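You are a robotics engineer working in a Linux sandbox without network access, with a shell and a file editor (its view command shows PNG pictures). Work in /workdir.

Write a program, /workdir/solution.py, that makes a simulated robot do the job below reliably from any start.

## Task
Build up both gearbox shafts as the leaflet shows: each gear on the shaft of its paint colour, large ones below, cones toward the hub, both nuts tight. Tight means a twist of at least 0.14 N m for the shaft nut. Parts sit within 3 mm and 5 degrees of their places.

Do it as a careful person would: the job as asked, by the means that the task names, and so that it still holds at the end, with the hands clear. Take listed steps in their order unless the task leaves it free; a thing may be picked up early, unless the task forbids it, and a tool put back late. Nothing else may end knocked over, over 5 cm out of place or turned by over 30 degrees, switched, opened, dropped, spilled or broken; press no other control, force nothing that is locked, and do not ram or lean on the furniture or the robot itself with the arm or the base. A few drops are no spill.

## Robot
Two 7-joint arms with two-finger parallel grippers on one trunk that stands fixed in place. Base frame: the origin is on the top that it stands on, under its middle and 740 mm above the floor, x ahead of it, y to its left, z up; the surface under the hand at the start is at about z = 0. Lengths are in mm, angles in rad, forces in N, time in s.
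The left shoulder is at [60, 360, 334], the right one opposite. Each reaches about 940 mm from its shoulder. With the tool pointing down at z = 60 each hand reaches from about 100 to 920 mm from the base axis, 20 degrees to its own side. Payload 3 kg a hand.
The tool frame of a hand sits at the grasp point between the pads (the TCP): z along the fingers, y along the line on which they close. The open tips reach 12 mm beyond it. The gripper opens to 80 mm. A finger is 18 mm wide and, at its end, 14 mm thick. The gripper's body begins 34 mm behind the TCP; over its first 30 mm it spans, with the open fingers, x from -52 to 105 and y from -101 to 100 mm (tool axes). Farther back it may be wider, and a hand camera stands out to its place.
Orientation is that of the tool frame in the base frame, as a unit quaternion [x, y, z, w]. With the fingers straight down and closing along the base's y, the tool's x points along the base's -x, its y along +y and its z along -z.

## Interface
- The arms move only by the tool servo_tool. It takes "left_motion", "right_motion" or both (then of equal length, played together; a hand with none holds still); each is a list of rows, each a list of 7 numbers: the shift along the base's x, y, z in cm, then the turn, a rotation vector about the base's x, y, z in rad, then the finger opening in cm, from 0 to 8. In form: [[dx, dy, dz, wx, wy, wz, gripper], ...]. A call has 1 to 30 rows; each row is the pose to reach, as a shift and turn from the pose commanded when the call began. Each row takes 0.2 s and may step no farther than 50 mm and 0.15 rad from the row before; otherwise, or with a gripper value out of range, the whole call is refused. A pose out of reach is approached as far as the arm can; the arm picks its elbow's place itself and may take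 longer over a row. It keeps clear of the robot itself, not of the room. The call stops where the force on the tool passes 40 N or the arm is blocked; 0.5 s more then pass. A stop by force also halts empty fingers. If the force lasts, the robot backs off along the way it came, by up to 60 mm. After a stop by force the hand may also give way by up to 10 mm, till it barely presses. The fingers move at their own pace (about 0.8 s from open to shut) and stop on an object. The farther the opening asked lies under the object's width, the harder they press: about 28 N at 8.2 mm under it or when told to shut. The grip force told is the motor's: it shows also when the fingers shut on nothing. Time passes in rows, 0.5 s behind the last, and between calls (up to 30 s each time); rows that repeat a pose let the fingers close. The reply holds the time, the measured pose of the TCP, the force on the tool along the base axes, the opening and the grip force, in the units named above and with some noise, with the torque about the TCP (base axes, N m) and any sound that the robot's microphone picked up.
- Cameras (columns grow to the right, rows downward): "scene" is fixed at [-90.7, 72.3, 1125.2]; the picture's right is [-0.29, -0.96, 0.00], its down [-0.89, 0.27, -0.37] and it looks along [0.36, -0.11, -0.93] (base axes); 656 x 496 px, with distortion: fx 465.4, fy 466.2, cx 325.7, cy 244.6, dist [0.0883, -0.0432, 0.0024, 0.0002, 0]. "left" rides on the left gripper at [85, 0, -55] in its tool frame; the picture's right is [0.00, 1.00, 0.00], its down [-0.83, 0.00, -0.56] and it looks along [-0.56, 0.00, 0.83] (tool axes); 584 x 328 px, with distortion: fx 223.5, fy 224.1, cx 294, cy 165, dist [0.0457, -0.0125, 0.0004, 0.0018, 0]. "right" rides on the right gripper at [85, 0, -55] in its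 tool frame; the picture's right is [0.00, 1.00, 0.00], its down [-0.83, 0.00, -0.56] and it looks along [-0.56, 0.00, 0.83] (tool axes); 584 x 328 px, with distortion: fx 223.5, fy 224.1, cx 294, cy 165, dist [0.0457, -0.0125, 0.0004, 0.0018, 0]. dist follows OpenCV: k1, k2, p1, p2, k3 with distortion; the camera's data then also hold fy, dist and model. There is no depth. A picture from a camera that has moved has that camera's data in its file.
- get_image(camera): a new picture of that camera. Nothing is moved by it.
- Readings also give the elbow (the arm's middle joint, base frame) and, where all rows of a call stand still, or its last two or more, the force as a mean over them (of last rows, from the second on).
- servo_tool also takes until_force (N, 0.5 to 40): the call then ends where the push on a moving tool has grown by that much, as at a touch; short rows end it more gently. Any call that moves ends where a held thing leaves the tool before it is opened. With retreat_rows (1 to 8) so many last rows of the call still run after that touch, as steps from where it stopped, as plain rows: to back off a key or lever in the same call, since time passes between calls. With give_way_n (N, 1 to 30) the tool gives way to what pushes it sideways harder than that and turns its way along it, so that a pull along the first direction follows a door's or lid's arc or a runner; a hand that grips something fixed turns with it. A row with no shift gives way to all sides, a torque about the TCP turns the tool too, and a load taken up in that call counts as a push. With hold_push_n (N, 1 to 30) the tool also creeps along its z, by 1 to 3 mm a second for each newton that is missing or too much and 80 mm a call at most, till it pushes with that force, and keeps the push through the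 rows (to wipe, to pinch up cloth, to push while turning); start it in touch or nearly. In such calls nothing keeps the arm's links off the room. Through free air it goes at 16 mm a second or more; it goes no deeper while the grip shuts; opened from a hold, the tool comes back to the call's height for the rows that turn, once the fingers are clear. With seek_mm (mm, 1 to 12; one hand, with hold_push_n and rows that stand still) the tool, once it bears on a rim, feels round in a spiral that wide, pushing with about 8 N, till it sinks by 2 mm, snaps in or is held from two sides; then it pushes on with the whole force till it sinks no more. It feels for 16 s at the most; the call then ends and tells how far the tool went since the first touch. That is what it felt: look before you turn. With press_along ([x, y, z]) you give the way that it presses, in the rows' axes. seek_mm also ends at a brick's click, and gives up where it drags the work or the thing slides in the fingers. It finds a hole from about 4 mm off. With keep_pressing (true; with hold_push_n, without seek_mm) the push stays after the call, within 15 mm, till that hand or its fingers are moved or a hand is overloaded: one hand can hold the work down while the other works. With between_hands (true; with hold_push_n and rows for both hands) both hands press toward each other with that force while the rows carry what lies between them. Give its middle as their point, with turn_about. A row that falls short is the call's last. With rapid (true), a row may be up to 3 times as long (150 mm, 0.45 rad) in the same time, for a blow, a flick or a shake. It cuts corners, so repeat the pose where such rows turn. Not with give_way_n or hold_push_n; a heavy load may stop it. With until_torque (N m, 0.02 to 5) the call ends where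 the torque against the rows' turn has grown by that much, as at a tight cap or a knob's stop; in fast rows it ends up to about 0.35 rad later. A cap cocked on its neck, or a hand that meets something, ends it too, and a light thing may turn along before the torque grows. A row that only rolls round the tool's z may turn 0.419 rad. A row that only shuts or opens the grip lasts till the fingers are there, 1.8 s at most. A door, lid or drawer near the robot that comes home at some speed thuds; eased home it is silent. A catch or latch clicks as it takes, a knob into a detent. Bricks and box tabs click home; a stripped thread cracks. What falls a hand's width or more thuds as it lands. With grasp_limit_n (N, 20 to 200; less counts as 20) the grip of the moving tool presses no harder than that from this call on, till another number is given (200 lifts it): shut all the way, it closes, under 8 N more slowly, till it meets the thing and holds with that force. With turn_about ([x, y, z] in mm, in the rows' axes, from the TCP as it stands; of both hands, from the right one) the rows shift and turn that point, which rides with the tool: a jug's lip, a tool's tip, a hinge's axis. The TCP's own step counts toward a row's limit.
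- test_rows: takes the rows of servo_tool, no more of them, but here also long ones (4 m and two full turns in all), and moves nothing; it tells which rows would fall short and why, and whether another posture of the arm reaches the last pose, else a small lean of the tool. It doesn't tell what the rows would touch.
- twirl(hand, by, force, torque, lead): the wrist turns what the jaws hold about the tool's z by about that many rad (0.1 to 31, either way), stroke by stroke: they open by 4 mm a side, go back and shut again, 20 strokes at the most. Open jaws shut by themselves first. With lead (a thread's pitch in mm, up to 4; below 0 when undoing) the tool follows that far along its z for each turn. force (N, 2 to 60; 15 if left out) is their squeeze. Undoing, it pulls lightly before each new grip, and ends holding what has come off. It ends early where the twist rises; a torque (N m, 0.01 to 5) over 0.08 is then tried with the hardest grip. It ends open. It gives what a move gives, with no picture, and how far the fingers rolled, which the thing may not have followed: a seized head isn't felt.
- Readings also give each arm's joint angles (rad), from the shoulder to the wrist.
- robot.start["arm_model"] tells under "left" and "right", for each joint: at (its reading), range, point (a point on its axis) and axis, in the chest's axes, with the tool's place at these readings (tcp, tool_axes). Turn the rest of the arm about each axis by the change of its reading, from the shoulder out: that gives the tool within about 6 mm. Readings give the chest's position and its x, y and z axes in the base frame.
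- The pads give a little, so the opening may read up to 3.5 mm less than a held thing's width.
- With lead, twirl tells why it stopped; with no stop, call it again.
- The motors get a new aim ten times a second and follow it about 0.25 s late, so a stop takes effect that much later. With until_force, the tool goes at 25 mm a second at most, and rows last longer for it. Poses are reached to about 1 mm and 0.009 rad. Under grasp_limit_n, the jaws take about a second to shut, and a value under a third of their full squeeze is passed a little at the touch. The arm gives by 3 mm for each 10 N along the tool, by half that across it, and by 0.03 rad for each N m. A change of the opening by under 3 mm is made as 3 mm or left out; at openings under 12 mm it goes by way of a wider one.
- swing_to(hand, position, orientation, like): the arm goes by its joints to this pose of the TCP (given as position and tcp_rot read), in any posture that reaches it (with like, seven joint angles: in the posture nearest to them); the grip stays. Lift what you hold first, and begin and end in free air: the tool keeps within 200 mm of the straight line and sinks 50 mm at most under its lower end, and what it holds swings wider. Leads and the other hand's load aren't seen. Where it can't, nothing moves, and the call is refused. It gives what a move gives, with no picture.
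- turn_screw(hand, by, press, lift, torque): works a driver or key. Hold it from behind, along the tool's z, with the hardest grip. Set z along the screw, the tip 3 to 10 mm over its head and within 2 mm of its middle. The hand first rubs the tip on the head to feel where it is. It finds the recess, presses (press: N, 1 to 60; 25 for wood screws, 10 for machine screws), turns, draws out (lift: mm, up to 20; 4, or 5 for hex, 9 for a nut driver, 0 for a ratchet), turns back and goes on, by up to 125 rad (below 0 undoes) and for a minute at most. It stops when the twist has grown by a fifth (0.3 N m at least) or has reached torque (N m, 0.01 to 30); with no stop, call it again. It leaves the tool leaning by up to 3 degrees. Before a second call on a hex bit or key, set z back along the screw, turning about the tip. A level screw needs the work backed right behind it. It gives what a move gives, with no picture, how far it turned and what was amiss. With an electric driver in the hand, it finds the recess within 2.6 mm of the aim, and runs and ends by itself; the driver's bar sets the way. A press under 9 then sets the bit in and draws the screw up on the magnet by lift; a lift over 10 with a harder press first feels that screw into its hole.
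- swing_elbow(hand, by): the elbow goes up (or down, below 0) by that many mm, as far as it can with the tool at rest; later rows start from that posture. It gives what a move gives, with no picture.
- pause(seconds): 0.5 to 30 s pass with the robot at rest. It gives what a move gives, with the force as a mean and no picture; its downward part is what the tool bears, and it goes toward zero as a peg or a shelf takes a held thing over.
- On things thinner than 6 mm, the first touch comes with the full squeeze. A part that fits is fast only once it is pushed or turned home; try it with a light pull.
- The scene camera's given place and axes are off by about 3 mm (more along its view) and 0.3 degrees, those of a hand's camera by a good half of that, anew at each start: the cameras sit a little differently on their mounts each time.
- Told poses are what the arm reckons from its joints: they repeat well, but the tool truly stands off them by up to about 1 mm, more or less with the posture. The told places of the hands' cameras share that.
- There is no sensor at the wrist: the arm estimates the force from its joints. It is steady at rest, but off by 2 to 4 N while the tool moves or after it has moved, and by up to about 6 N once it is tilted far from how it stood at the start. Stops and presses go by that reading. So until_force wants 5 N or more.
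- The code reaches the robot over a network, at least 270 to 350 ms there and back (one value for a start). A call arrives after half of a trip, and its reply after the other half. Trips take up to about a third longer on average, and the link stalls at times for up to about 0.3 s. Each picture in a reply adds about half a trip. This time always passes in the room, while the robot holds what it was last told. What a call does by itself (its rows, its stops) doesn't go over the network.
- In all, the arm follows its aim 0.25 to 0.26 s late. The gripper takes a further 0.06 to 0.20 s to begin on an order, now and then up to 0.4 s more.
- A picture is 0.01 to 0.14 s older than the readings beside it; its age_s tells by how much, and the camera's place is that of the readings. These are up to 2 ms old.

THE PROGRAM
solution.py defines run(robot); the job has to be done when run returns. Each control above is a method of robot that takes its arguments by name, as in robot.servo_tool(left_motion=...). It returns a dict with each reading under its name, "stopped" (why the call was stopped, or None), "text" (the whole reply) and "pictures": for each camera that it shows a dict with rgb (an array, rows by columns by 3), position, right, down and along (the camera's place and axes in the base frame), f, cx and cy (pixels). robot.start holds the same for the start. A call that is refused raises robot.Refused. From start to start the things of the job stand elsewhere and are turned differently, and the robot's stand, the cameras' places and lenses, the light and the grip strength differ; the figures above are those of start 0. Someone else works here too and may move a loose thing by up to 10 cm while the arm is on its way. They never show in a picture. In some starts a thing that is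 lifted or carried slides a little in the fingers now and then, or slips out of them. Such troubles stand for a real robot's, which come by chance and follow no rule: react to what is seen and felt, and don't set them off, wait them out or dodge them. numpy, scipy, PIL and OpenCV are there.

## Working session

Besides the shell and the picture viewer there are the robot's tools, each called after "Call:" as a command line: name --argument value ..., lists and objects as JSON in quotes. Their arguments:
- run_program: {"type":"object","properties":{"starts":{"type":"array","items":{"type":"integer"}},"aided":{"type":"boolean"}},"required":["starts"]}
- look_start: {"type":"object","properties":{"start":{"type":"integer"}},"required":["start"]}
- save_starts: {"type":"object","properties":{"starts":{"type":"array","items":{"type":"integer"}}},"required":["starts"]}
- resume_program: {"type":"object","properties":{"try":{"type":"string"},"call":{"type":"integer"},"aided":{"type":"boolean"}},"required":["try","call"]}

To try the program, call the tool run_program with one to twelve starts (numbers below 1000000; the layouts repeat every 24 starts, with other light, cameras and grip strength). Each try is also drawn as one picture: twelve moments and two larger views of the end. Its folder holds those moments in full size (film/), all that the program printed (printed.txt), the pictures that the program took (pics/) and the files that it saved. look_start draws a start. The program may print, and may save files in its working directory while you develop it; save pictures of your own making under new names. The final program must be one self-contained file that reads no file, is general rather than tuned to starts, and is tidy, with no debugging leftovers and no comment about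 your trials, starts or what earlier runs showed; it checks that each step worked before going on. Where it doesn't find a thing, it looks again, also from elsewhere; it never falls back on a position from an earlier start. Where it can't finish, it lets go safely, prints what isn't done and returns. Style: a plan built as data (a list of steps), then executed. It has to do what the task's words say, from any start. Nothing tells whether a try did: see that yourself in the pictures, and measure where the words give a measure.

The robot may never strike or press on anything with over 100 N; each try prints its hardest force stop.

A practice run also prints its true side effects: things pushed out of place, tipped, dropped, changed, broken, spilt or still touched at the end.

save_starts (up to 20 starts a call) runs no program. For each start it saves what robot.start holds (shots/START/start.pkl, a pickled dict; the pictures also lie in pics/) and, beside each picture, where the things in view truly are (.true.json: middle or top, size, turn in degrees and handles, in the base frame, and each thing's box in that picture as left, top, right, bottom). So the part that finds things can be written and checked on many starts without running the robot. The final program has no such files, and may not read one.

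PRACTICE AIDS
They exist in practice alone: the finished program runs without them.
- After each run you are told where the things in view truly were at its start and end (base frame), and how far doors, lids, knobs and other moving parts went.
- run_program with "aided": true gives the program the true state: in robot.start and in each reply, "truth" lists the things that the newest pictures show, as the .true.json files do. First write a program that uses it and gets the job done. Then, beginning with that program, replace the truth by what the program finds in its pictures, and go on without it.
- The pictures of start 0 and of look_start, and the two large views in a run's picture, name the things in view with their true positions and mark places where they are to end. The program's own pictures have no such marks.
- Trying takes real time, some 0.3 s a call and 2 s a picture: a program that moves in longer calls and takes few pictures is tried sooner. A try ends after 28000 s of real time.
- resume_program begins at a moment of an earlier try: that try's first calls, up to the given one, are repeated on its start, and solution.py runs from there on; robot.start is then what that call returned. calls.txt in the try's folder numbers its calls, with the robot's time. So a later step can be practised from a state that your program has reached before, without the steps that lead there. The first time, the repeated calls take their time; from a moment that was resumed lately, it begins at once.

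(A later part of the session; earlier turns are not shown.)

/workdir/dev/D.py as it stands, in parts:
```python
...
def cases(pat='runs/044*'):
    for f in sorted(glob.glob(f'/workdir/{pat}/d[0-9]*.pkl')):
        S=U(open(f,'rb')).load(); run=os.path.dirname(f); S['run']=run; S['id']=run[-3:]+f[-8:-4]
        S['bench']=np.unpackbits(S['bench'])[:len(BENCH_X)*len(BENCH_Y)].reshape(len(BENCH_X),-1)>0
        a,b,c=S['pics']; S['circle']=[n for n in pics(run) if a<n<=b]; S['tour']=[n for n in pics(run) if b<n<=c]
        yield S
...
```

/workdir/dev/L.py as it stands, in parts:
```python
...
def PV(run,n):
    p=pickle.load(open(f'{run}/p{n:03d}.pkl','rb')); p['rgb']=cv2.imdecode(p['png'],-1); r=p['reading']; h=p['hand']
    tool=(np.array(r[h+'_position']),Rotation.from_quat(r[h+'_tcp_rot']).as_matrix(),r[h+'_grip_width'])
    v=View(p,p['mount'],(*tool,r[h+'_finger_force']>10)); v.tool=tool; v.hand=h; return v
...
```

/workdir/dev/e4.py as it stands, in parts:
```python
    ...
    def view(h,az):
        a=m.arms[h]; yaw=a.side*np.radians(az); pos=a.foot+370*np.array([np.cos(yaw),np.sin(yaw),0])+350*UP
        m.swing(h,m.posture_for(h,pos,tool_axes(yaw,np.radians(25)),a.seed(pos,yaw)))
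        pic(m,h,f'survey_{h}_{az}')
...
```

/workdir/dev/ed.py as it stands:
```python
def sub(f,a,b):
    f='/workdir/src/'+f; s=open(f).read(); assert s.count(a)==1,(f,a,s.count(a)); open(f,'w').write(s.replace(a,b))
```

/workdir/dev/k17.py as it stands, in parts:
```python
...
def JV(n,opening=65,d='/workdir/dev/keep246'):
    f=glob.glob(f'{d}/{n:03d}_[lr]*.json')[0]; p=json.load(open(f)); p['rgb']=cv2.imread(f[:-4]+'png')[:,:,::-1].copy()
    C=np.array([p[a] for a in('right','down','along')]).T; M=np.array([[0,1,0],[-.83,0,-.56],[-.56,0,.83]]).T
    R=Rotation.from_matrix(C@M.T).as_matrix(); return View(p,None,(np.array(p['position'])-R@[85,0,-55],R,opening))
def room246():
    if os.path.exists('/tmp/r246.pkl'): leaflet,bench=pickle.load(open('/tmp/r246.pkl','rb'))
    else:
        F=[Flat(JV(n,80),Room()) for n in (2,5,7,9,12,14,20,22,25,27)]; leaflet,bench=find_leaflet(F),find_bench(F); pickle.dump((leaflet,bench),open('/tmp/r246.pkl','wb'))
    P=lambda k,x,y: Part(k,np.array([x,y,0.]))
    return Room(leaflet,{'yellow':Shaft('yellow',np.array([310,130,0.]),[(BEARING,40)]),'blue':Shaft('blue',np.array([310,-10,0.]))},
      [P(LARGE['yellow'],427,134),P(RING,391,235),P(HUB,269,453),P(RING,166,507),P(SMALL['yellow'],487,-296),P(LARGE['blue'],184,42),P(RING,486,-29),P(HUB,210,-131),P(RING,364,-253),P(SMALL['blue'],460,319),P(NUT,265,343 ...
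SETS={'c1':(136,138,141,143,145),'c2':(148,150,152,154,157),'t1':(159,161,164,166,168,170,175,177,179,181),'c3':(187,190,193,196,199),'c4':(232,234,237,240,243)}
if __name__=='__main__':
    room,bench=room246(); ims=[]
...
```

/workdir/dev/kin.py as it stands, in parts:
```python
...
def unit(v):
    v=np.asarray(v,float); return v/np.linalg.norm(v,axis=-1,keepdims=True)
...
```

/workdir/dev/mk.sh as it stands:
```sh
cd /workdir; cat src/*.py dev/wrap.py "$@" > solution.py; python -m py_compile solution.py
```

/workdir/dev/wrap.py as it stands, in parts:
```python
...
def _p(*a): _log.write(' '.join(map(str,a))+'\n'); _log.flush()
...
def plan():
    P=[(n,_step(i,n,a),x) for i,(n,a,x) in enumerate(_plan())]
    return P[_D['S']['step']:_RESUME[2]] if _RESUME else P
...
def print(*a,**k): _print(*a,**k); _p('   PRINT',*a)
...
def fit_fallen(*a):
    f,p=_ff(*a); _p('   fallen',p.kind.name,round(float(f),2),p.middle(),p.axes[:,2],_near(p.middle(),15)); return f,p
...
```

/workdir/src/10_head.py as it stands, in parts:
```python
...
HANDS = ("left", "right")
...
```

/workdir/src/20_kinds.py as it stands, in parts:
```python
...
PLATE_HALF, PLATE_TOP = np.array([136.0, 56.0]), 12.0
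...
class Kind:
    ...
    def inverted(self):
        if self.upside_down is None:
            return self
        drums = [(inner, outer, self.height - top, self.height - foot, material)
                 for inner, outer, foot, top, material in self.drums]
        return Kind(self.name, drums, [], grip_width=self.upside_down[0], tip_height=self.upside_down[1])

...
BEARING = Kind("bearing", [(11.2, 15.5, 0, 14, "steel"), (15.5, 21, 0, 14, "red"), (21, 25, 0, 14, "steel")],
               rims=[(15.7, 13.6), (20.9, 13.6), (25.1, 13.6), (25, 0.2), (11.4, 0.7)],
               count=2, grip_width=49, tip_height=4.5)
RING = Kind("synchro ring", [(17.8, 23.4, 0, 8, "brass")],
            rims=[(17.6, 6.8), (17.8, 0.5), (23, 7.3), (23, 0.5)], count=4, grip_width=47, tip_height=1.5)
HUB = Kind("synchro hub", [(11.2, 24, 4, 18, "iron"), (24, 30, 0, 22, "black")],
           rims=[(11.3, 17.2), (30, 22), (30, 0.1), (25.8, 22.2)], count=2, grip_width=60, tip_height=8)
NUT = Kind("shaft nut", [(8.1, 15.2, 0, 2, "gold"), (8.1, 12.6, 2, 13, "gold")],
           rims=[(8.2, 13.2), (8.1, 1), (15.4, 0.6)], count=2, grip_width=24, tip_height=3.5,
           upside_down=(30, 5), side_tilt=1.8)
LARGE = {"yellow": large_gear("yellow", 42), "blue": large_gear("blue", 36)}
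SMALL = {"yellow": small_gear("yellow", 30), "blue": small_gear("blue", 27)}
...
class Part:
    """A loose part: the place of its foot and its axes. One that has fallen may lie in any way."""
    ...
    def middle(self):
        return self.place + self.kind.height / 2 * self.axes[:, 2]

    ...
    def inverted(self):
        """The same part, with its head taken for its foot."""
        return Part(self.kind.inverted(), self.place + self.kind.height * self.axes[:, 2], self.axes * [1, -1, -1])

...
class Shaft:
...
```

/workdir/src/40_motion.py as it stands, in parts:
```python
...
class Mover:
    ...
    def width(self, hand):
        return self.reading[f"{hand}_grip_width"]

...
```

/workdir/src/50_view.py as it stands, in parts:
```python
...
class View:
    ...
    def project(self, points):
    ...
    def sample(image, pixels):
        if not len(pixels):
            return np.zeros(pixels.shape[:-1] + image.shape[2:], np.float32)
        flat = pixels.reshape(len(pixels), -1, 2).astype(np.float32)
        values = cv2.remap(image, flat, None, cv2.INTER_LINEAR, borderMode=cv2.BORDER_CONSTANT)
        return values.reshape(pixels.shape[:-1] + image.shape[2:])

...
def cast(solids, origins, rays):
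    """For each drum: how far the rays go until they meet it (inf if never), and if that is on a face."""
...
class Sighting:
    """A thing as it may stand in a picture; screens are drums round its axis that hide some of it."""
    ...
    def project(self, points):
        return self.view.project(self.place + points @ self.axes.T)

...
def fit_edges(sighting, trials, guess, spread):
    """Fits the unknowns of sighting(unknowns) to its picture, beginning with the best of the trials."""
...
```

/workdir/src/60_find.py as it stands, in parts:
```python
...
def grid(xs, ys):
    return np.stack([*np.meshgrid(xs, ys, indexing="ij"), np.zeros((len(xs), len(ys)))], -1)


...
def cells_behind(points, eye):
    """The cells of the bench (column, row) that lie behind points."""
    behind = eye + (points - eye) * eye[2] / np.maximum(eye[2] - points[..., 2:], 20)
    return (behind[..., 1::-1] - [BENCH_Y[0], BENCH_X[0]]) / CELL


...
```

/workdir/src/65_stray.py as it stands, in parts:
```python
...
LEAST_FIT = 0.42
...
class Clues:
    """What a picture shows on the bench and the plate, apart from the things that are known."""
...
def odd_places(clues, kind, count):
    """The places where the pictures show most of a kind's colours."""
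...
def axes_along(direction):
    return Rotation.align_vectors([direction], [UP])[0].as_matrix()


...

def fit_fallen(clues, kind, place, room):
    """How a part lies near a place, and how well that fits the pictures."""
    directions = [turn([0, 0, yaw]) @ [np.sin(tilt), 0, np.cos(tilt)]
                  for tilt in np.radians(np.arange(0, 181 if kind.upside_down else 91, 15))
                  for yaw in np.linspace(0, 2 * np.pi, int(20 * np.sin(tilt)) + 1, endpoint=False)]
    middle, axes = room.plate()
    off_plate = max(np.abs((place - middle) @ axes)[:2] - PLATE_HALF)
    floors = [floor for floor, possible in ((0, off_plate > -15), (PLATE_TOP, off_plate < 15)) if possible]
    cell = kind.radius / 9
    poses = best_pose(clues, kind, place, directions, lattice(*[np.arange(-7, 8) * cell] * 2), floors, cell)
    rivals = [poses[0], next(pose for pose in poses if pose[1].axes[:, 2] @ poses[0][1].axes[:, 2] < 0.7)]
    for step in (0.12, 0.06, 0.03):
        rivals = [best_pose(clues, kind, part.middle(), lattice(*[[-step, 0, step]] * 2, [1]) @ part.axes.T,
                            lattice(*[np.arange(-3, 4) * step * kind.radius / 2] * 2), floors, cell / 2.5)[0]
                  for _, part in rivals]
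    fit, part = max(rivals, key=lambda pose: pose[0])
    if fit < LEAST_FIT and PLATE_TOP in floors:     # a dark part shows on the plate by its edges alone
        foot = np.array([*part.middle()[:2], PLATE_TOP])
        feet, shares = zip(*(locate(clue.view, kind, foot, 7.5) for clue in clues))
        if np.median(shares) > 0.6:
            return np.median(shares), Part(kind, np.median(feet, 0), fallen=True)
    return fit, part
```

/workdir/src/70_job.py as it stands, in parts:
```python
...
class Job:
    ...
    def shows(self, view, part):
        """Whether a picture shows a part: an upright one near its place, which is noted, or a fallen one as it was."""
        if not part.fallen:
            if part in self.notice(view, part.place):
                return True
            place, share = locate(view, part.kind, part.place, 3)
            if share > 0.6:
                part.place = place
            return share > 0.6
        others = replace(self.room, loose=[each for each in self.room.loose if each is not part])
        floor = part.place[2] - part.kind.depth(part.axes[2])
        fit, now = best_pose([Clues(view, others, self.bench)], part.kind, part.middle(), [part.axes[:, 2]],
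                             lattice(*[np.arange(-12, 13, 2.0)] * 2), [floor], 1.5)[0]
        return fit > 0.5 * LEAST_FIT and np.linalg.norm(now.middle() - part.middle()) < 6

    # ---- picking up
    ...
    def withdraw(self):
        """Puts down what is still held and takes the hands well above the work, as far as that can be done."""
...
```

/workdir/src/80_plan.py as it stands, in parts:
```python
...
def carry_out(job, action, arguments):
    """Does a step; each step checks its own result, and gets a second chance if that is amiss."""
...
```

View /workdir/dev/o.png

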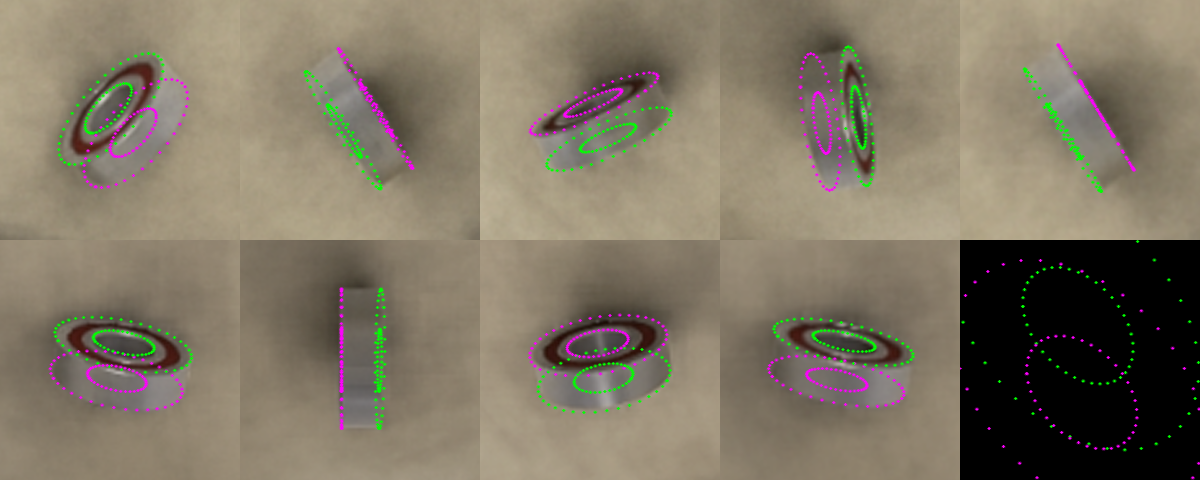

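```bash
cd /workdir/dev && cat > k18.py <<'E'
from k17 import *
room,bench=room246()
axes=axes_along(unit([-0.4,-0.92,0])); mid=np.array([178,183,25.]); part=Part(BEARING,mid-7*axes[:,2],axes,True)
def edge_share(view,part):
    facing=(view.centre-part.middle())@part.axes[:,2]>0
    end=part if facing or part.kind.upside_down else part.inverted()
    return fit_edges(lambda v: Sighting(view,end.kind,end.place+v,end.axes),[np.zeros(3)],np.zeros(3),np.ones(3))[1]
if __name__=='__main__':
  for n in SETS['c1']+SETS['c3']:
    v=JV(n); cl=Clues(v,room,bench); eye=v.centre
    across=axes_along(mid-eye)[:,:2]; pts=mid+grid(*[np.arange(-30,31)*1.]*2)[...,:2]@across.T
    cells=cells_behind(pts,eye).astype(np.float32); lay=cv2.remap(cl.layers,cells,None,cv2.INTER_NEAREST)
    sh=v.sample(v.rgb,v.project(pts))/(lay[...,:3]+1)
    d,face=cast(BEARING.solids,(eye-part.place)@axes,(pts-eye)@axes); dr=d.argmin(0); met=np.isfinite(d.min(0)); f=np.take_along_axis(face,dr[None],0)[0]
    odds,_=cl.odds(pts,BEARING)
    print(n,round(edge_share(v,part),2))
    for k in range(3):
        for ff in (1,0):
            m=met&(dr==k)&(f==ff)
            if m.sum()>30: print('    ',k,'face' if ff else 'wall',m.sum(),np.median(sh[m],0),np.quantile(sh[m][:,1],[.1,.9]),odds[m][:,2*k:2*k+2].mean(0))
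  for name,ns in SETS.items():
    V=[JV(n) for n in ns]; cl=[Clues(v,room,bench) for v in V]
    for pl in odd_places(cl,BEARING,3):
        f,p=fit_fallen(cl,BEARING,pl,room); print(name,round(float(f),2),p.middle(),np.array([edge_share(v,p) for v in V]))
E
python k18.py
```

```text
136 0.75
     0 face 147 [0.66 0.65 0.73] [0.51 0.79] [-0.07 -0.32]
     0 wall 162 [0.51 0.53 0.61] [0.42 0.74] [0.21 0.84]
     1 face 269 [0.45 0.31 0.32] [0.17 0.51] [0.08 0.08]
     2 face 246 [0.72 0.71 0.78] [0.58 0.91] [-0.14 -0.69]
     2 wall 669 [0.84 0.88 0.99] [0.79 0.97] [ 0.58 -1.02]
138 0.59
     1 face 32 [0.52 0.53 0.55] [0.45 0.68] [-2.14 -2.14]
     2 wall 781 [0.74 0.78 0.87] [0.69 0.91] [ 0.5  -0.67]
141 0.61
     0 face 65 [0.4  0.39 0.4 ] [0.26 0.52] [-0.51  0.96]
     0 wall 79 [0.43 0.44 0.48] [0.33 0.52] [-0.36  1.22]
     1 face 129 [0.41 0.4  0.42] [0.16 0.69] [-1.32 -1.32]
     2 face 108 [0.41 0.4  0.41] [0.29 0.88] [-0.73  0.16]
     2 wall 750 [0.69 0.72 0.81] [0.61 0.85] [ 0.33 -0.38]
143 0.66
     0 face 67 [0.58 0.58 0.66] [0.42 0.76] [-0.21  0.11]
     0 wall 78 [0.45 0.46 0.52] [0.27 0.64] [-0.08  1.  ]
     1 face 127 [0.54 0.51 0.54] [0.23 0.79] [-1.31 -1.31]
     2 face 118 [0.71 0.71 0.79] [0.43 0.92] [-0.04 -0.54]
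     2 wall 750 [0.68 0.71 0.78] [0.6 0.9] [ 0.11 -0.4 ]
145 0.73
     2 wall 760 [0.77 0.81 0.91] [0.69 0.92] [ 0.46 -0.78]
187 0.77
     0 face 131 [0.66 0.65 0.73] [0.46 0.8 ] [-0.03 -0.25]
     0 wall 148 [0.43 0.45 0.52] [0.36 0.67] [0.07 1.32]
     1 face 243 [0.42 0.26 0.27] [0.14 0.56] [0.27 0.27]
     2 face 217 [0.69 0.68 0.76] [0.48 0.86] [-0.1  -0.48]
     2 wall 690 [0.79 0.83 0.96] [0.67 0.99] [ 0.54 -0.86]
190 0.83
     2 wall 781 [0.68 0.71 0.8 ] [0.62 0.82] [ 0.28 -0.35]
193 0.77
     0 face 139 [0.38 0.38 0.43] [0.14 0.48] [-0.35  0.94]
     0 wall 148 [0.46 0.47 0.53] [0.37 0.65] [0.15 1.19]
     1 face 245 [0.3  0.22 0.21] [0.09 0.45] [-0.41 -0.41]
     2 face 231 [0.44 0.42 0.45] [0.19 0.67] [-0.59  0.36]
     2 wall 683 [0.71 0.75 0.86] [0.65 0.9 ] [ 0.64 -0.39]
196 0.71
     0 face 99 [0.62 0.61 0.67] [0.38 0.74] [-0.18 -0.1 ]
     0 wall 112 [0.39 0.4  0.46] [0.29 0.59] [-0.15  1.3 ]
     1 face 186 [0.47 0.39 0.43] [0.15 0.66] [-0.73 -0.73]
     2 face 162 [0.71 0.7  0.78] [0.32 0.91] [-0.06 -0.49]
     2 wall 723 [0.79 0.83 0.95] [0.67 1.  ] [ 0.51 -0.82]
199 0.0
     0 face 250 [0. 0. 0.] [0. 0.] [0. 0.]
     0 wall 210 [0. 0. 0.] [0. 0.] [0. 0.]
     1 face 441 [0. 0. 0.] [0. 0.] [0. 0.]
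     2 face 403 [0. 0. 0.] [0. 0.] [0. 0.]
     2 wall 486 [0. 0. 0.] [0. 0.] [0. 0.]
c1 -0.06 [275.99 -62.54  22.51] [0.   0.28 0.3  0.   0.23]
c1 0.11 [178.31 182.07  25.01] [0.74 0.6  0.62 0.62 0.75]
c1 0.07 [368.01  82.94  25.39] [0.14 0.   0.21 0.   0.18]
c2 -0.05 [279.54 -52.14  35.69] [0.   0.31 0.34 0.21 0.25]
c2 -0.17 [339.35 -63.07  23.89] [0.   0.29 0.35 0.18 0.21]
c2 -0.13 [238.06  56.86  37.59] [0.   0.14 0.4  0.48 0.32]
t1 0.12 [ 744.26 -359.5    17.29] [0.27 0.   0.13 0.   0.17 0.   0.   0.   0.   0.  ]
t1 0.06 [178.31 184.1   25.28] [0.   0.   0.   0.74 0.65 0.   0.   0.6  0.   0.63]
t1 -0.25 [261.38 -40.68  25.76] [0.   0.   0.   0.51 0.33 0.39 0.   0.46 0.32 0.46]
c3 -0.11 [327.68 414.43  24.92] [0.17 0.   0.   0.09 0.  ]
c3 0.35 [121.14 -91.21  25.62] [0.   0.   0.18 0.   0.  ]
c3 0.2 [177.12 182.07  25.15] [0.78 0.82 0.77 0.77 0.  ]
c4 -0.07 [311.93 417.68  25.26] [0.12 0.   0.   0.15 0.18]
c4 0.21 [177.12 182.07  25.15] [0.78 0.71 0.81 0.77 0.  ]
c4 0.36 [120.24 -88.21  25.83] [0.   0.   0.23 0.   0.  ]
```

```bash
cd /workdir/dev && cat > k19.py <<'E'
from D import *
def edge_share(view,part):
    facing=(view.centre-part.middle())@part.axes[:,2]>0
    end=part if facing or part.kind.upside_down else part.inverted()
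    return fit_edges(lambda v: Sighting(view,end.kind,end.place+v,end.axes),[np.zeros(3)],np.zeros(3),np.ones(3))[1]
C=list(cases()); out=[]
for S in C[int(sys.argv[1])::2]:
    kind=S['kind']; room=S['room']; t=S['true']
    for tag in('circle','tour'):
        V=[PV(S['run'],n) for n in S[tag]]
        if not V or (tag=='tour' and kind.radius>26 and kind is not HUB): continue
        cl=[Clues(v,room,S['bench']) for v in V]
        for pl in odd_places(cl,kind,3):
            f,p=fit_fallen(cl,kind,pl,room); sh=np.sort([edge_share(v,p) for v in V])[::-1]
            d=np.linalg.norm(p.middle()-t['centre']) if t else 999
            tilt=np.degrees(np.arccos(np.clip(p.axes[2,2],-1,1)))
            print(S['id'],tag[0],kind.name[-11:].replace(' ','_'),f'{f:.2f} {d:.0f} {tilt:.0f}',t and t['tilt'],'|',sh[:5],p.middle().round(),flush=True)
E
(python k19.py 0 > /tmp/a0.txt &  python k19.py 1 > /tmp/a1.txt; wait); cat /tmp/a0.txt /tmp/a1.txt | wc -l
```

```text
219
```

```bash
cd /workdir/dev && cat /tmp/a0.txt /tmp/a1.txt | awk '$5<12' | sort -k3,3 -k4,4n | cut -c1-120; echo; cat /tmp/a0.txt /tmp/a1.txt | awk '$5>=12' | tr -d '[]' | sort -k10,10nr | head -25 | cut -c1-120
```

```text
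123d379 c bearing 0.28 3 90 90 | [0.9  0.78 0.   0.   0.  ] [  93. -147.   25.]
127d136 c bearing 0.55 1 0 0 | [0.93 0.92 0.89 0.86 0.84] [ 483. -123.    7.]
127d224 c bearing 0.57 0 0 0 | [0.93 0.93 0.9  0.9  0.88] [478. 201.   7.]
123d332 c bearing 0.60 2 19 21 | [0.96 0.93 0.93 0.9  0.88] [226.  -5.  15.]
131d078 c bearing 0.78 2 2 0 | [0.95 0.93 0.91 0.91 0.82] [260.  81.   8.]
131d216 c e_blue_gear 0.73 7 14 27 | [0.56 0.51 0.44 0.43 0.42] [315. 250.  22.]
131d216 c e_blue_gear 0.84 2 24 27 | [0.62 0.59 0.56 0.49 0.47] [316. 250.  27.]
127d268 c e_blue_gear 1.01 3 0 0 | [0.44 0.42 0.   0.   0.  ] [  12. -121.   14.]
131d152 c l_blue_gear 1.25 2 178 180 | [0. 0. 0. 0. 0.] [280. 236.  15.]
127d244 c l_blue_gear 1.39 1 2 0 | [0.82 0.68 0.62 0.62 0.58] [ 404. -274.   14.]
127d158 c shaft_nut 1.28 0 2 0 | [0.81 0.8  0.78 0.76 0.7 ] [289. 130.   7.]
131d110 c shaft_nut 1.29 2 2 0 | [0.96 0.86 0.74 0.   0.  ] [ 339. -236.    7.]
131d196 c shaft_nut 1.32 3 175 180 | [0.85 0.77 0.   0.   0.  ] [258. 128.   8.]
127d202 c shaft_nut 1.36 0 2 0 | [0.96 0.9  0.88 0.88 0.8 ] [ 381. -159.    7.]
126d079 c shaft_nut 1.45 1 2 0 | [0.95 0.92 0.9  0.89 0.  ] [ 456. -109.    7.]
126d079 c shaft_nut 1.45 1 2 0 | [0.95 0.92 0.9  0.89 0.  ] [ 456. -109.    7.]
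131d237 c synchro_hub 1.24 9 6 0 | [0.56 0.44 0.33 0.   0.  ] [187.  20.  14.]
131d237 c synchro_hub 1.46 2 0 0 | [0.71 0.61 0.33 0.   0.  ] [181.  23.  11.]
131d237 c synchro_hub 1.51 3 0 0 | [0.72 0.61 0.33 0.   0.  ] [182.  23.  11.]
127d101 t synchro_hub 1.59 2 0 0 | [0.76 0.74 0.66 0.62 0.  ] [224. 298.  11.]
123d081 c synchro_hub 1.70 0 0 0 | [0.81 0.79 0.76 0.73 0.  ] [515. 195.  11.]
123d081 c synchro_hub 1.70 2 0 0 | [0.81 0.78 0.75 0.73 0.  ] [514. 193.  11.]
123d355 c synchro_hub 1.70 1 2 0 | [0.82 0.81 0.78 0.75 0.71] [ 500. -118.   12.]
120d145 c synchro_hub 1.77 1 2 0 | [0.82 0.81 0.81 0.   0.  ] [238. 294.  12.]
127d181 c yellow_gear 0.58 0 49 48 | [0.72 0.58 0.48 0.   0.  ] [174. 279.  22.]
131d173 c yellow_gear 0.58 2 2 0 | [0.84 0.84 0.82 0.73 0.63] [ 349. -233.   15.]
127d078 c ynchro_ring 0.37 8 44 163 | [0.61 0.45 0.44 0.43 0.39] [429. -23.  19.]
131d130 c ynchro_ring 0.82 1 2 180 | [0.9  0.9  0.57 0.   0.  ] [ 259. -169.    5.]
120d079 c ynchro_ring 1.01 1 20 17 | [0.83 0.82 0.8  0.78 0.77] [287.   7.  12.]
127d078 c ynchro_ring 1.09 1 17 163 | [0.91 0.85 0.84 0.83 0.83] [428. -22.  11.]

120d214 t shaft_nut 0.97 999 178 None | 1.   1.   0.96 0.92 0.9   214. -142.    7.
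120d345 t shaft_nut 1.03 999 178 None | 1.   0.99 0.91 0.91 0.89  214. -142.    7.
120d257 c bearing 0.96 999 31 None | 0.98 0.97 0.97 0.96 0.95 365. -11.  31.
123d239 c shaft_nut 1.72 999 180 None | 0.96 0.96 0.96 0.94 0.87 217.  14.   7.
133d172 c bearing 0.87 999 13 None | 0.97 0.96 0.95 0.93 0.92  437. -130.   13.
120d214 c shaft_nut 1.57 999 178 None | 0.99 0.95 0.94 0.93 0.93  213. -143.    7.
123d239 t shaft_nut 1.38 999 178 None | 0.96 0.95 0.93 0.92 0.89 217.  14.   7.
120d390 c bearing 0.75 999 0 None | 0.95 0.94 0.94 0.92 0.92 442.  42.   7.
120d390 c bearing 1.00 999 29 None | 0.97 0.94 0.94 0.92 0.89 365. -11.  30.
126d237 t ynchro_ring 0.98 999 2 None | 0.95 0.91 0.85 0.8  0.61 310.  49.  17.
133d261 c shaft_nut 1.35 999 137 None | 0.93 0.9  0.84 0.82 0.72  415. -227.   13.
126d192 t ynchro_ring 0.93 999 2 None | 0.95 0.89 0.85 0.81 0.62 310.  49.  17.
126d192 t ynchro_ring 0.93 999 2 None | 0.95 0.89 0.86 0.81 0.62 310.  49.  17.
120d345 t shaft_nut 0.95 999 106 None | 0.99 0.88 0.68 0.67 0.   606. 272.  14.
126d237 t ynchro_ring 0.96 999 2 None | 0.95 0.86 0.84 0.81 0.61 310.  49.  17.
133d261 t shaft_nut 1.23 999 135 None | 0.87 0.86 0.84 0.73 0.66  415. -225.   14.
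133d306 c yellow_gear 1.06 999 0 None | 0.86 0.86 0.85 0.84 0.77 265. 107.  14.
133d350 c ynchro_ring 0.95 999 2 None | 0.88 0.86 0.81 0.75 0.    472. -221.    5.
133d216 c ynchro_ring 0.91 999 2 None | 0.84 0.84 0.81 0.77 0.64  473. -222.    5.
133d350 t ynchro_ring 0.82 999 2 None | 1.   0.84 0.79 0.78 0.75 386. -92.  17.
133d350 c ynchro_ring 1.03 999 2 None | 0.84 0.83 0.82 0.79 0.77 386. -92.  17.
133d440 c synchro_hub 1.85 999 0 None | 0.89 0.83 0.74 0.73 0.71 428. 240.  11.
126d237 c ynchro_ring 0.93 999 0 None | 0.84 0.82 0.77 0.75 0.66 426. -38.   4.
126d280 t l_blue_gear 1.16 999 2 None | 0.9  0.81 0.76 0.71 0.7   308. -104.   14.
120d299 c e_blue_gear 1.08 999 0 None | 0.85 0.8  0.79 0.62 0.56  322. -245.   14.
```

```bash
cd /workdir/dev && cat /tmp/a0.txt /tmp/a1.txt | awk '$4<0.43' | tr -d '[]' | sort -k10,10nr | head -24 | cut -c1-120; echo; cat /tmp/a0.txt /tmp/a1.txt | awk '$4>=0.43' | tr -d '[]' | sort -k10,10n | head -40 | cut -c1-120
```

```text
123d379 c bearing 0.28 3 90 90 | 0.9  0.78 0.   0.   0.     93. -147.   25.
120d079 c ynchro_ring 0.00 218 7 17 | 0.8  0.62 0.54 0.51 0.   268. 224.   7.
133d261 t shaft_nut 0.08 999 120 None | 0.6  0.59 0.52 0.5  0.44  468. -210.   14.
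131d110 c shaft_nut 0.00 449 15 0 | 0.6  0.58 0.3  0.   0.   418. 208.  10.
133d261 c shaft_nut -0.07 999 103 None | 0.64 0.58 0.58 0.53 0.35  465. -205.   14.
126d192 t ynchro_ring 0.00 999 17 None | 0.59 0.54 0.39 0.38 0.32  478. -295.   11.
133d261 t shaft_nut 0.13 999 91 None | 0.58 0.54 0.53 0.46 0.44  457. -224.   15.
131d130 c ynchro_ring 0.03 26 92 180 | 0.55 0.51 0.4  0.24 0.23  275. -173.   24.
133d350 t ynchro_ring -0.17 999 73 None | 0.56 0.5  0.49 0.4  0.36  417. -217.   24.
127d136 c bearing 0.03 329 37 0 | 0.74 0.49 0.28 0.   0.   324. 164.  21.
120d214 t shaft_nut 0.42 999 88 None | 0.49 0.48 0.47 0.38 0.   206. 312.  15.
133d261 c shaft_nut -0.03 999 69 None | 0.69 0.48 0.45 0.37 0.    475. -234.   17.
123d239 t shaft_nut 0.00 999 5 None | 0.56 0.47 0.4  0.39 0.39  322. -281.    8.
120d345 t shaft_nut 0.27 999 108 None | 0.67 0.46 0.31 0.   0.   141. 346.  14.
120d390 t bearing 0.27 999 32 None | 0.53 0.46 0.43 0.43 0.4   314. -246.   19.
131d110 c shaft_nut 0.00 234 12 0 | 0.58 0.46 0.44 0.38 0.38 495. -60.  10.
133d172 t bearing 0.25 999 24 None | 0.51 0.46 0.46 0.44 0.42 462.  96.  17.
123d149 c e_blue_gear -0.01 999 114 None | 0.5  0.45 0.44 0.   0.   194. -52.  32.
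126d192 c ynchro_ring 0.00 999 44 None | 0.46 0.45 0.39 0.35 0.   182. 264.  19.
127d078 c ynchro_ring 0.37 8 44 163 | 0.61 0.45 0.44 0.43 0.39 429. -23.  19.
133d216 t ynchro_ring 0.00 999 17 None | 0.51 0.45 0.44 0.42 0.39 488. 172.  11.
123d332 c bearing 0.33 58 26 21 | 0.48 0.44 0.34 0.   0.   184. -44.  17.
133d306 c yellow_gear 0.02 999 129 None | 0.51 0.44 0.43 0.42 0.   448. 120.  32.
133d172 c bearing 0.29 999 16 None | 0.44 0.43 0.   0.   0.    334. -347.   14.

120d098 c yellow_gear 0.72 999 178 None | 0. 0. 0. 0. 0. 171. 322.  14.
120d257 c bearing 0.56 999 20 None | 0.48 0.   0.   0.   0.    55. 180.  15.
120d345 c shaft_nut 0.64 999 61 None | 0.42 0.   0.   0.   0.   148. 301.  16.
123d193 c l_blue_gear 0.79 999 171 None | 0. 0. 0. 0. 0. 195. -39.  17.
123d193 t l_blue_gear 0.84 999 173 None | 0. 0. 0. 0. 0. 431. 636.  17.
123d193 t l_blue_gear 0.85 999 180 None | 0. 0. 0. 0. 0. 489. 634.  14.
126d280 c l_blue_gear 0.50 999 111 None | 0. 0. 0. 0. 0. 140. 223.  29.
126d280 t l_blue_gear 0.99 999 171 None | 0. 0. 0. 0. 0. 307. 682.  18.
126d280 t l_blue_gear 1.31 999 178 None | 0. 0. 0. 0. 0. 136. 249.  14.
126d326 c yellow_gear 0.79 999 178 None | 0. 0. 0. 0. 0. 508. 207.  14.
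126d416 c yellow_gear 0.88 999 177 None | 0. 0. 0. 0. 0.  209. -123.   15.
126d416 c yellow_gear 1.22 999 180 None | 0. 0. 0. 0. 0. 136. 250.  14.
127d181 c yellow_gear 0.70 50 159 48 | 0. 0. 0. 0. 0. 184. 328.  23.
127d181 c yellow_gear 0.71 50 161 48 | 0. 0. 0. 0. 0. 184. 328.  22.
131d078 c bearing 0.48 569 15 0 | 0.13 0.   0.   0.   0.   459. 616.  13.
131d152 c l_blue_gear 1.25 2 178 180 | 0. 0. 0. 0. 0. 280. 236.  15.
133d081 c e_blue_gear 1.20 999 178 None | 0. 0. 0. 0. 0.  325. -338.   14.
133d127 c yellow_gear 0.88 999 180 None | 0. 0. 0. 0. 0.  326. -339.   14.
133d127 c yellow_gear 0.89 999 176 None | 0. 0. 0. 0. 0.  326. -337.   16.
133d127 c yellow_gear 1.17 999 178 None | 0.63 0.   0.   0.   0.   461.  97.  15.
133d394 c l_blue_gear 0.87 999 165 None | 0. 0. 0. 0. 0. 268. 104.  20.
133d394 c l_blue_gear 1.24 999 178 None | 0. 0. 0. 0. 0. 321. 147.  15.
133d394 t l_blue_gear 0.81 999 178 None | 1. 0. 0. 0. 0.  325. -337.   14.
133d394 t l_blue_gear 1.14 999 176 None | 0.8 0.  0.  0.  0.  264. 108.  15.
133d394 t l_blue_gear 1.39 999 180 None | 1. 0. 0. 0. 0. 460.  98.  14.
120d098 c yellow_gear 0.53 999 24 None | 0.01 0.01 0.   0.   0.   252. 638.  29.
120d257 t bearing 0.47 999 25 None | 0.08 0.04 0.   0.   0.   507. 636.  17.
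126d102 t synchro_hub 0.97 999 49 None | 0.09 0.05 0.   0.   0.   183. 683.  30.
126d148 t bearing 0.46 999 27 None | 0.08 0.06 0.05 0.   0.   312. 680.  17.
120d170 t synchro_hub 1.00 999 52 None | 0.11 0.07 0.02 0.   0.   427. 634.  30.
126d102 t synchro_hub 0.96 999 61 None | 0.18 0.08 0.08 0.   0.   296. 679.  32.
126d148 t bearing 0.48 999 27 None | 0.1  0.08 0.02 0.   0.   327. 682.  17.
120d145 c synchro_hub 0.58 317 63 0 | 0.19 0.1  0.   0.   0.   259. 609.  32.
133d440 c synchro_hub 0.83 999 63 None | 0.2  0.16 0.   0.   0.   367. 513.  32.
131d256 t synchro_hub 1.03 999 53 None | 0.33 0.17 0.14 0.   0.   415. 634.  31.
131d078 c bearing 0.48 545 64 0 | 0.37 0.19 0.14 0.   0.   394. 611.  26.
133d172 t bearing 0.43 999 63 None | 0.22 0.2  0.18 0.1  0.   526. 529.  25.
120d170 t synchro_hub 0.94 999 63 None | 0.3  0.23 0.12 0.08 0.   475. 629.  32.
131d256 t synchro_hub 0.99 999 46 None | 0.27 0.23 0.19 0.   0.   372. 635.  29.
126d148 c bearing 0.47 999 22 None | 0.45 0.3  0.   0.   0.   141. 249.  16.
```

```bash
cd /workdir && cp -r src dev/src_w8 && cat > /tmp/e.py <<'E'
import sys; sys.path.insert(0,'/workdir/dev')
from ed import sub
sub('src/65_stray.py','''def fit_fallen(clues, kind, place, room):''','''def edges_met(view, part):
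    """The share of a part's edges that a picture shows where it is thought to lie."""
    facing = (view.centre - part.middle()) @ part.axes[:, 2] > 0
    end, unmoved = part if facing or part.kind.upside_down else part.inverted(), np.zeros(3)
    return fit_edges(lambda v: Sighting(view, end.kind, end.place + v, end.axes), [unmoved], unmoved, np.ones(3))[1]


def fit_fallen(clues, kind, place, room):''')
sub('src/65_stray.py','''    if fit < LEAST_FIT and PLATE_TOP in floors:     # a dark part shows on the plate by its edges alone
''','''    if 0.04 < fit < LEAST_FIT and len(clues) > 1:   # steel is much like the bench, so its edges count too
        fit += 2 * max(sorted(edges_met(clue.view, part) for clue in clues)[-2] - 0.5, 0)
    if fit < LEAST_FIT and PLATE_TOP in floors:     # a dark part shows on the plate by its edges alone
''')
sub('src/70_job.py','''        return fit > 0.5 * LEAST_FIT and np.linalg.norm(now.middle() - part.middle()) < 6
''','''        there = fit > 0.5 * LEAST_FIT and np.linalg.norm(now.middle() - part.middle()) < 6
        return there or edges_met(view, part) > 0.7
''')
E
cat dev/ed.py; python /tmp/e.py; diff -r src dev/src_w8; cd dev; python k17.py; sed -n 100,112p ../runs/060_start246/calls.txt | cut -c1-200; cat ../src/40_motion.py | sed -n 95,246p
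```

```text
def sub(f,a,b):
    f='/workdir/src/'+f; s=open(f).read(); assert s.count(a)==1,(f,a,s.count(a)); open(f,'w').write(s.replace(a,b))
c1 [129. 102. 223.]
   [272. -72.  11.] -0.06 [275.99 -62.54  22.51] [-0.19 -0.67  0.71]
   [172. 188.  11.] 0.11 [178.31 182.07  25.01] [-0.4  -0.92  0.  ]
   [356.  56.  11.] 0.07 [368.01  82.94  25.39] [-0.05 -1.    0.06]
c2 [301.  30. 219.]
   [264. -64.  11.] -0.05 [279.54 -52.14  35.69] [-0.1  -0.76  0.64]
   [344. -72.  11.] -0.17 [339.35 -63.07  23.89] [-0.   -0.78  0.63]
   [256.  48.  11.] -0.13 [238.06  56.86  37.59] [-0.2  -0.88  0.43]
t1 [ 268. -566.  444.]
   [ 736. -364.   11.] 0.12 [ 744.26 -359.5    17.29] [ 0.42 -0.12  0.9 ]
   [172. 188.  11.] 0.06 [178.31 184.1   25.28] [0.41 0.91 0.04]
   [264. -68.  11.] -0.25 [261.38 -40.68  25.76] [ 0.99  0.   -0.15]
c3 [160. 100. 220.]
   [324. 432.  11.] -0.11 [327.68 414.43  24.92] [ 0.52 -0.67  0.53]
   [ 108. -112.   11.] 0.35 [121.14 -91.21  25.62] [ 0.99 -0.06 -0.11]
   [176. 188.  11.] 0.2 [177.12 182.07  25.15] [-0.39 -0.92 -0.02]
c4 [159.  99. 220.]
   [328. 436.  11.] -0.07 [311.93 417.68  25.26] [0.99 0.15 0.04]
   [176. 188.  11.] 0.21 [177.12 182.07  25.15] [-0.39 -0.92 -0.02]
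   [ 108. -112.   11.] 0.36 [120.24 -88.21  25.83] [-0.88 -0.3   0.37]
100 217.3 s get_image
101 221.1 s servo_tool
102 222.6 s servo_tool
103 224.6 s servo_tool
104 226.2 s servo_tool
105 228.9 s swing_to
106 230.6 s servo_tool
107 231.7 s servo_tool
108 234.6 s swing_to
109 234.9 s get_image
110 238.1 s swing_to
111 238.4 s get_image
112 241.5 s swing_to
        positions[:, 2] = np.minimum(positions[:, 2], CARRYING_HEIGHT)
        righting = np.cross(axes @ self.load[hand].axes[:, 2], UP) / np.sinc(self.lean(hand, q) / np.pi)[:, None]
        q, found = self.arms[hand].solve(positions, turn(righting) @ axes, q, 20)
        return q[found]

    def stopovers(self, hand, ends, count, sway):
        """Clear postures that a swing may pass through: over its ends, and scattered between them."""
        arm = self.arms[hand]
        places, axes, seeds = [], [], []
        for q in ends:
            (position,), (now,) = arm.pose(q)
            outward = unit((position - arm.foot) * [1, 1, 0])
            for rise in (40, 100, 180):
                for out in (-80, 0, 70, 150):
                    places.append(position + rise * UP + out * outward)
                    axes.append(now)
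                    seeds.append(q)
        q, found = arm.solve(np.array(places), np.array(axes), np.array(seeds), 20)
        share = np.clip(self.random.uniform(-0.3, 1.3, (count, 3)), 0, 1)[:, [0, 1, 1, 1, 2, 2, 2]]
        scattered = (ends[0] + share * (ends[1] - ends[0])
                     + self.random.uniform(0, 1, (count, 1)) * [0, -0.6, 0, -0.4, 0, 0, 0]
                     + self.random.normal(size=(count, 7)) * [0.25, 0.2, 0.2, 0.2, 0.2, 0.25, 0.3])
        if self.load[hand] is not None and sway < FREE_SWAY:
            scattered = self.levelled(hand, scattered)
        q = np.vstack([q[found], scattered])
        return q[(self.margin(hand, q) > 15) & (self.lean(hand, q) < max(FREE_SWAY, self.lean(hand, ends).max() + 0.1))]

    def swing_is_clear(self, hand, start, end, sway):
        share = np.linspace(0, 1, max(8, int(np.abs(end - start).max() / 0.04)))
        q = start + share[:, None] * (end - start)
        path, lean = self.arms[hand].pose(q)[0], self.lean(hand, q)
        line = path[0] + share[:, None] * (path[-1] - path[0])
        if np.linalg.norm(path - line, axis=1).max() > 180 or path[:, 2].min() < line[:, 2].min() - 8:
            return False
        if self.load[hand] is not None and lean.max() > max(lean[0], lean[-1]) + sway:
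            return False
        margin = self.margin(hand, q)
        travelled = np.linalg.norm(path - path[0], axis=1), np.linalg.norm(path - path[-1], axis=1)
        wanted = np.minimum(margin[0] - 3 + 0.1 * travelled[0], margin[-1] - 3 + 0.1 * travelled[1])
        return bool((margin >= np.minimum(wanted, 15)).all())

    def route(self, hand, nodes, barred, sway):
        """The shortest chain of clear swings from the first node to the second, or None."""
        cost = np.linalg.norm((nodes[:, None] - nodes) * [1.5, 1.5, 1, 1, 0.7, 0.7, 0.4], axis=-1)
        too_high = np.maximum(self.arms[hand].pose(nodes)[0][:, 2] - CARRYING_HEIGHT, 0) * (self.load[hand] is not None)
        cost = 0.8 + cost + 0.15 * cost ** 2 + 0.01 * (too_high[:, None] + too_high)
        cleared = set()
        for _ in range(250):
            toward = dijkstra(cost, indices=1, return_predecessors=True)[1]
            chain = [0]
            while chain[-1] > 1 or chain == [0]:
                chain.append(toward[chain[-1]])
            if chain[-1] < 0:
                break
            for a, b in zip(chain, chain[1:]):
                refused = any(np.allclose(nodes[[a, b]], pair, atol=0.05) for pair in barred)
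                if (a, b) not in cleared and (refused or not self.swing_is_clear(hand, nodes[a], nodes[b], sway)):
                    cost[a, b] = cost[b, a] = 0
                    break
                cleared.add((a, b))
            else:
                return nodes[chain]
        return None

    def swing(self, hand, goal):
        """Goes by the joints to a posture, round whatever is in the way; tells whether it got there."""
        barred = []
        for count, sway in ((0, 0.15), (100, 0.15), (200, 0.15), (200, 0.3), (400, FREE_SWAY), (400, FREE_SWAY)):
            nodes = np.array([self.posture(hand), goal])
            if np.abs(nodes[0] - goal).max() < 0.02:
                return True
            if count:
                nodes = np.vstack([nodes, self.stopovers(hand, nodes, count, sway)])
            chain = self.route(hand, nodes, barred, sway)
            if chain is None:
                continue
            for q in chain[1:]:
                if not self.try_swing(hand, q):
                    barred.append(np.array([self.posture(hand), q]))
                    break
            else:
                return True
            if sum(np.array_equal(end, goal) for _, end in barred) > 1:
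                break
        return False

    def try_swing(self, hand, q):
        (position,), (axes,) = self.arms[hand].pose(q)
        try:
            self.call("swing_to", hand=hand, position=position.tolist(), like=q.tolist(),
                      orientation=Rotation.from_matrix(axes).as_quat().tolist())
        except Trouble:
            return False
        self.aim[hand] = position, axes
        if self.reading["stopped"]:
            self.aim[hand] = self.pose(hand)
            raise Trouble(self.reading["stopped"].split(";")[0])
        return True

    def rows(self, hand, position, axes, pace):
        start, start_axes = self.aim[hand]
        shift, twist = position - start, Rotation.from_matrix(axes @ start_axes.T).as_rotvec()
        count = int(np.clip(np.ceil(max(np.linalg.norm(shift) / pace, np.linalg.norm(twist) / 0.12)), 1, 26))
        return [[*(shift * i / count / 10).tolist(), *(twist * i / count).tolist(), self.asked[hand] / 10]
                for i in range(1, count + 1)]

    def glide(self, hand, position=None, axes=None, opening=None, pace=25, rest=0, **options):
        """Moves the tool in a straight line; tells whether it got there."""
        position = self.aim[hand][0] if position is None else np.asarray(position, float)
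        axes = self.aim[hand][1] if axes is None else axes
        if opening is not None:
            self.asked[hand] = float(np.clip(opening, 0, FULLY_OPEN))
        rows = self.rows(hand, position, axes, pace)
        self.call("servo_tool", **{f"{hand}_motion": rows + rows[-1:] * rest}, **options)
        arrived = not self.reading["stopped"] and np.linalg.norm(self.pose(hand)[0] - position) < 3
        self.aim[hand] = self.pose(hand) if self.reading["stopped"] else (position, axes)
        return arrived

    def ways(self, hand, poses, opening, skip, clearance=CLEARANCE):
        """The clear ways to some poses, each given as (position, axes, way back, demerit)."""
        arm = self.arms[hand]
        positions, axes, backs, demerits = (np.array(column) for column in zip(*poses))
        q, found = arm.solve(positions, axes, [arm.seed(position, yaw_of(tool)) for position, tool, *_ in poses])
        found &= (np.abs(q[:, 4]) < 1.6) & (q[:, 5] > 0.4 * np.abs(q[:, 4]) - 0.1)
        if not found.any():
            return []
        q, positions, axes, backs, demerits = (column[found] for column in (q, positions, axes, backs, demerits))
        starts = arm.shifted(q, backs)
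        margin = np.minimum(*(self.margin(hand, each, opening, skip, PARKED, clearance) for each in (q, starts)))
        slack = np.minimum(arm.slack(q), arm.slack(starts))
        merits = (np.minimum(margin, 30) + 4 * np.minimum(margin, 5) + 40 * np.minimum(slack, 0.3)
                  - np.abs(q - [0, 0, 0, 0, 0, 0, -0.8]) @ [0, 0, 5, 0, 6, 0, 1] - demerits)
        return [Way(hand, positions[i], axes[i], starts[i], merits[i]) for i in np.flatnonzero(margin > 0)]

    def begin(self, ways, opening=None):
        """Goes to the start of the best of some ways that can be reached, and returns that way."""
        for _ in range(5):
            way = max(ways, key=lambda way: way.merit, default=None)
            if way is None:
                break
            ways = [each for each in ways if each.hand != way.hand or np.abs(each.start - way.start).max() > 0.35]
            self.park(other(way.hand))
            if opening is not None and abs(self.width(way.hand) - opening) > 3:
                self.glide(way.hand, opening=opening)
            if self.swing(way.hand, way.start):
                return way
        raise NoWay("no hand finds a clear way there")

    def park(self, hand):
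        if np.abs(self.posture(hand) - PARKED).max() > 0.2 and not self.swing(hand, PARKED):
            raise Trouble(f"the {hand} arm finds no clear way back")
Traceback (most recent call last):
  File "/tmp/e.py", line 3, in <module>
    sub('src/65_stray.py','''def fit_fallen(clues, kind, place, room):''','''def edges_met(view, part):
    ~~~^^^^^^^^^^^^^^^^^^^^^^^^^^^^^^^^^^^^^^^^^^^^^^^^^^^^^^^^^^^^^^^^^^^^^^^^^^^^^^^^^^^^^^^^^^^^^^^^
  File "/workdir/dev/ed.py", line 2, in sub
    f='/workdir/src/'+f; s=open(f).read(); assert s.count(a)==1,(f,a,s.count(a)); open(f,'w').write(s.replace(a,b))
                           ~~~~^^^
FileNotFoundError: [Errno 2] No such file or directory: '/workdir/src/src/65_stray.py'
```

```bash
cd /workdir && sed -i "s#sub('src/#sub('#" /tmp/e.py && python /tmp/e.py && cd dev && python k17.py && cat > x5.py <<'E'
def run(robot):
    robot.start={**pickle.load(open('/workdir/shots/246/start.pkl','rb')),**robot.start}
    _D['start']={k:v for k,v in robot.start.items() if k not in('pictures','truth')}; _D['n']=107
    job=Job(robot)
    for h in HANDS: job.mover.asked[h]=job.mover.width(h)
    P=lambda k,x,y: Part(k,np.array([x,y,0.]))
    job.room.leaflet,job.bench=pickle.load(open('/workdir/dev/r246.pkl','rb'))
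    job.room.shafts={'yellow':Shaft('yellow',np.array([310,130,0.]),[(BEARING,40)]),'blue':Shaft('blue',np.array([310,-10,0.]))}
    job.room.loose=[P(LARGE['yellow'],427,134),P(RING,391,235),P(HUB,269,453),P(RING,166,507),P(SMALL['yellow'],487,-296),P(LARGE['blue'],184,42),P(RING,486,-29),P(HUB,210,-131),P(RING,364,-253),P(SMALL['blue'],460,319),P(NUT,265,343),P(NUT,421,-13)]
    try:
        for name,action,a in plan()[1:3]+plan()[5:7]: carry_out(job,action,a)
    except Exception: _p(traceback.format_exc()); print(traceback.format_exc()[-300:])
    job.withdraw()
E
cp /tmp/r246.pkl r246.pkl; cd ..; sh dev/mk.sh dev/x5.py; sed -n 1,60p src/40_motion.py
```

```text
c1 [129. 102. 223.]
   [272. -72.  11.] -0.06 [275.99 -62.54  22.51] [-0.19 -0.67  0.71]
   [172. 188.  11.] 0.58 [178.31 182.07  25.01] [-0.4  -0.92  0.  ]
   [356.  56.  11.] 0.07 [368.01  82.94  25.39] [-0.05 -1.    0.06]
c2 [301.  30. 219.]
   [264. -64.  11.] -0.05 [279.54 -52.14  35.69] [-0.1  -0.76  0.64]
   [344. -72.  11.] -0.17 [339.35 -63.07  23.89] [-0.   -0.78  0.63]
   [256.  48.  11.] -0.13 [238.06  56.86  37.59] [-0.2  -0.88  0.43]
t1 [ 268. -566.  444.]
   [ 736. -364.   11.] 0.12 [ 744.26 -359.5    17.29] [ 0.42 -0.12  0.9 ]
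   [172. 188.  11.] 0.37 [178.31 184.1   25.28] [0.41 0.91 0.04]
   [264. -68.  11.] -0.25 [261.38 -40.68  25.76] [ 0.99  0.   -0.15]
c3 [160. 100. 220.]
   [324. 432.  11.] -0.11 [327.68 414.43  24.92] [ 0.52 -0.67  0.53]
   [ 108. -112.   11.] 0.35 [121.14 -91.21  25.62] [ 0.99 -0.06 -0.11]
   [176. 188.  11.] 0.75 [177.12 182.07  25.15] [-0.39 -0.92 -0.02]
c4 [159.  99. 220.]
   [328. 436.  11.] -0.07 [311.93 417.68  25.26] [0.99 0.15 0.04]
   [176. 188.  11.] 0.76 [177.12 182.07  25.15] [-0.39 -0.92 -0.02]
   [ 108. -112.   11.] 0.36 [120.24 -88.21  25.83] [-0.88 -0.3   0.37]

# ---------------------------------------------------------------- moving

PARKED = np.array([-1.2, -0.2, 0.0, 2.2, 0.0, 1.14, 0.0])
FULLY_OPEN = 80.0
CARRYING_HEIGHT = 200.0
FREE_SWAY = 0.9                             # how far a load may be tilted on its way, if it cannot be kept level
CLEARANCE, LEAST_CLEARANCE = 10.0, 2.0      # between an arm and the things on the bench


def other(hand):
    return "right" if hand == "left" else "left"


@dataclass
class Way:
    """A pose of a tool, and the posture from which it goes there in a straight line."""
    hand: str
    position: np.ndarray
    axes: np.ndarray
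    start: np.ndarray
    merit: float
    part: Part = None       # the part to grip, and the same with that end up which the hand comes from
    end: Part = None

    def is_like(self, way):
        return np.linalg.norm(self.position - way.position) < 10 and np.abs(self.axes - way.axes).max() < 0.1


class Mover:
    """Moves the hands, and keeps the latest readings."""

    def __init__(self, robot, room):
        self.robot, self.room, self.reading = robot, room, robot.start
        self.arms = {hand: Arm(robot.start, hand) for hand in HANDS}
        self.aim = {hand: self.pose(hand) for hand in HANDS}
        self.asked = {hand: FULLY_OPEN for hand in HANDS}
        self.load = {hand: None for hand in HANDS}
        self.random = np.random.default_rng(0)

    def pose(self, hand):
        return (np.array(self.reading[f"{hand}_position"], float),
                Rotation.from_quat(self.reading[f"{hand}_tcp_rot"]).as_matrix())

    def posture(self, hand):
        return np.array(self.reading[f"{hand}_joint angles"], float)

    def width(self, hand):
        return self.reading[f"{hand}_grip_width"]

    def call(self, control, **arguments):
        try:
            reply = getattr(self.robot, control)(**arguments)
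        except self.robot.Refused as refusal:
            raise Trouble(f"{control} was refused: {refusal}") from None
        self.reading = {**self.reading, **reply}
        return reply

    def margin(self, hand, q, opening=None, skip=None, idle_posture=None, clearance=CLEARANCE):
        """How much room to spare (mm, below 0 for too little) the arm has in each posture."""
```

Call:
save_starts --starts '[246]'

```text
shots/246: start.pkl, pics/000_scene.true.json, pics/000_right.true.json, pics/000_left.true.json
```

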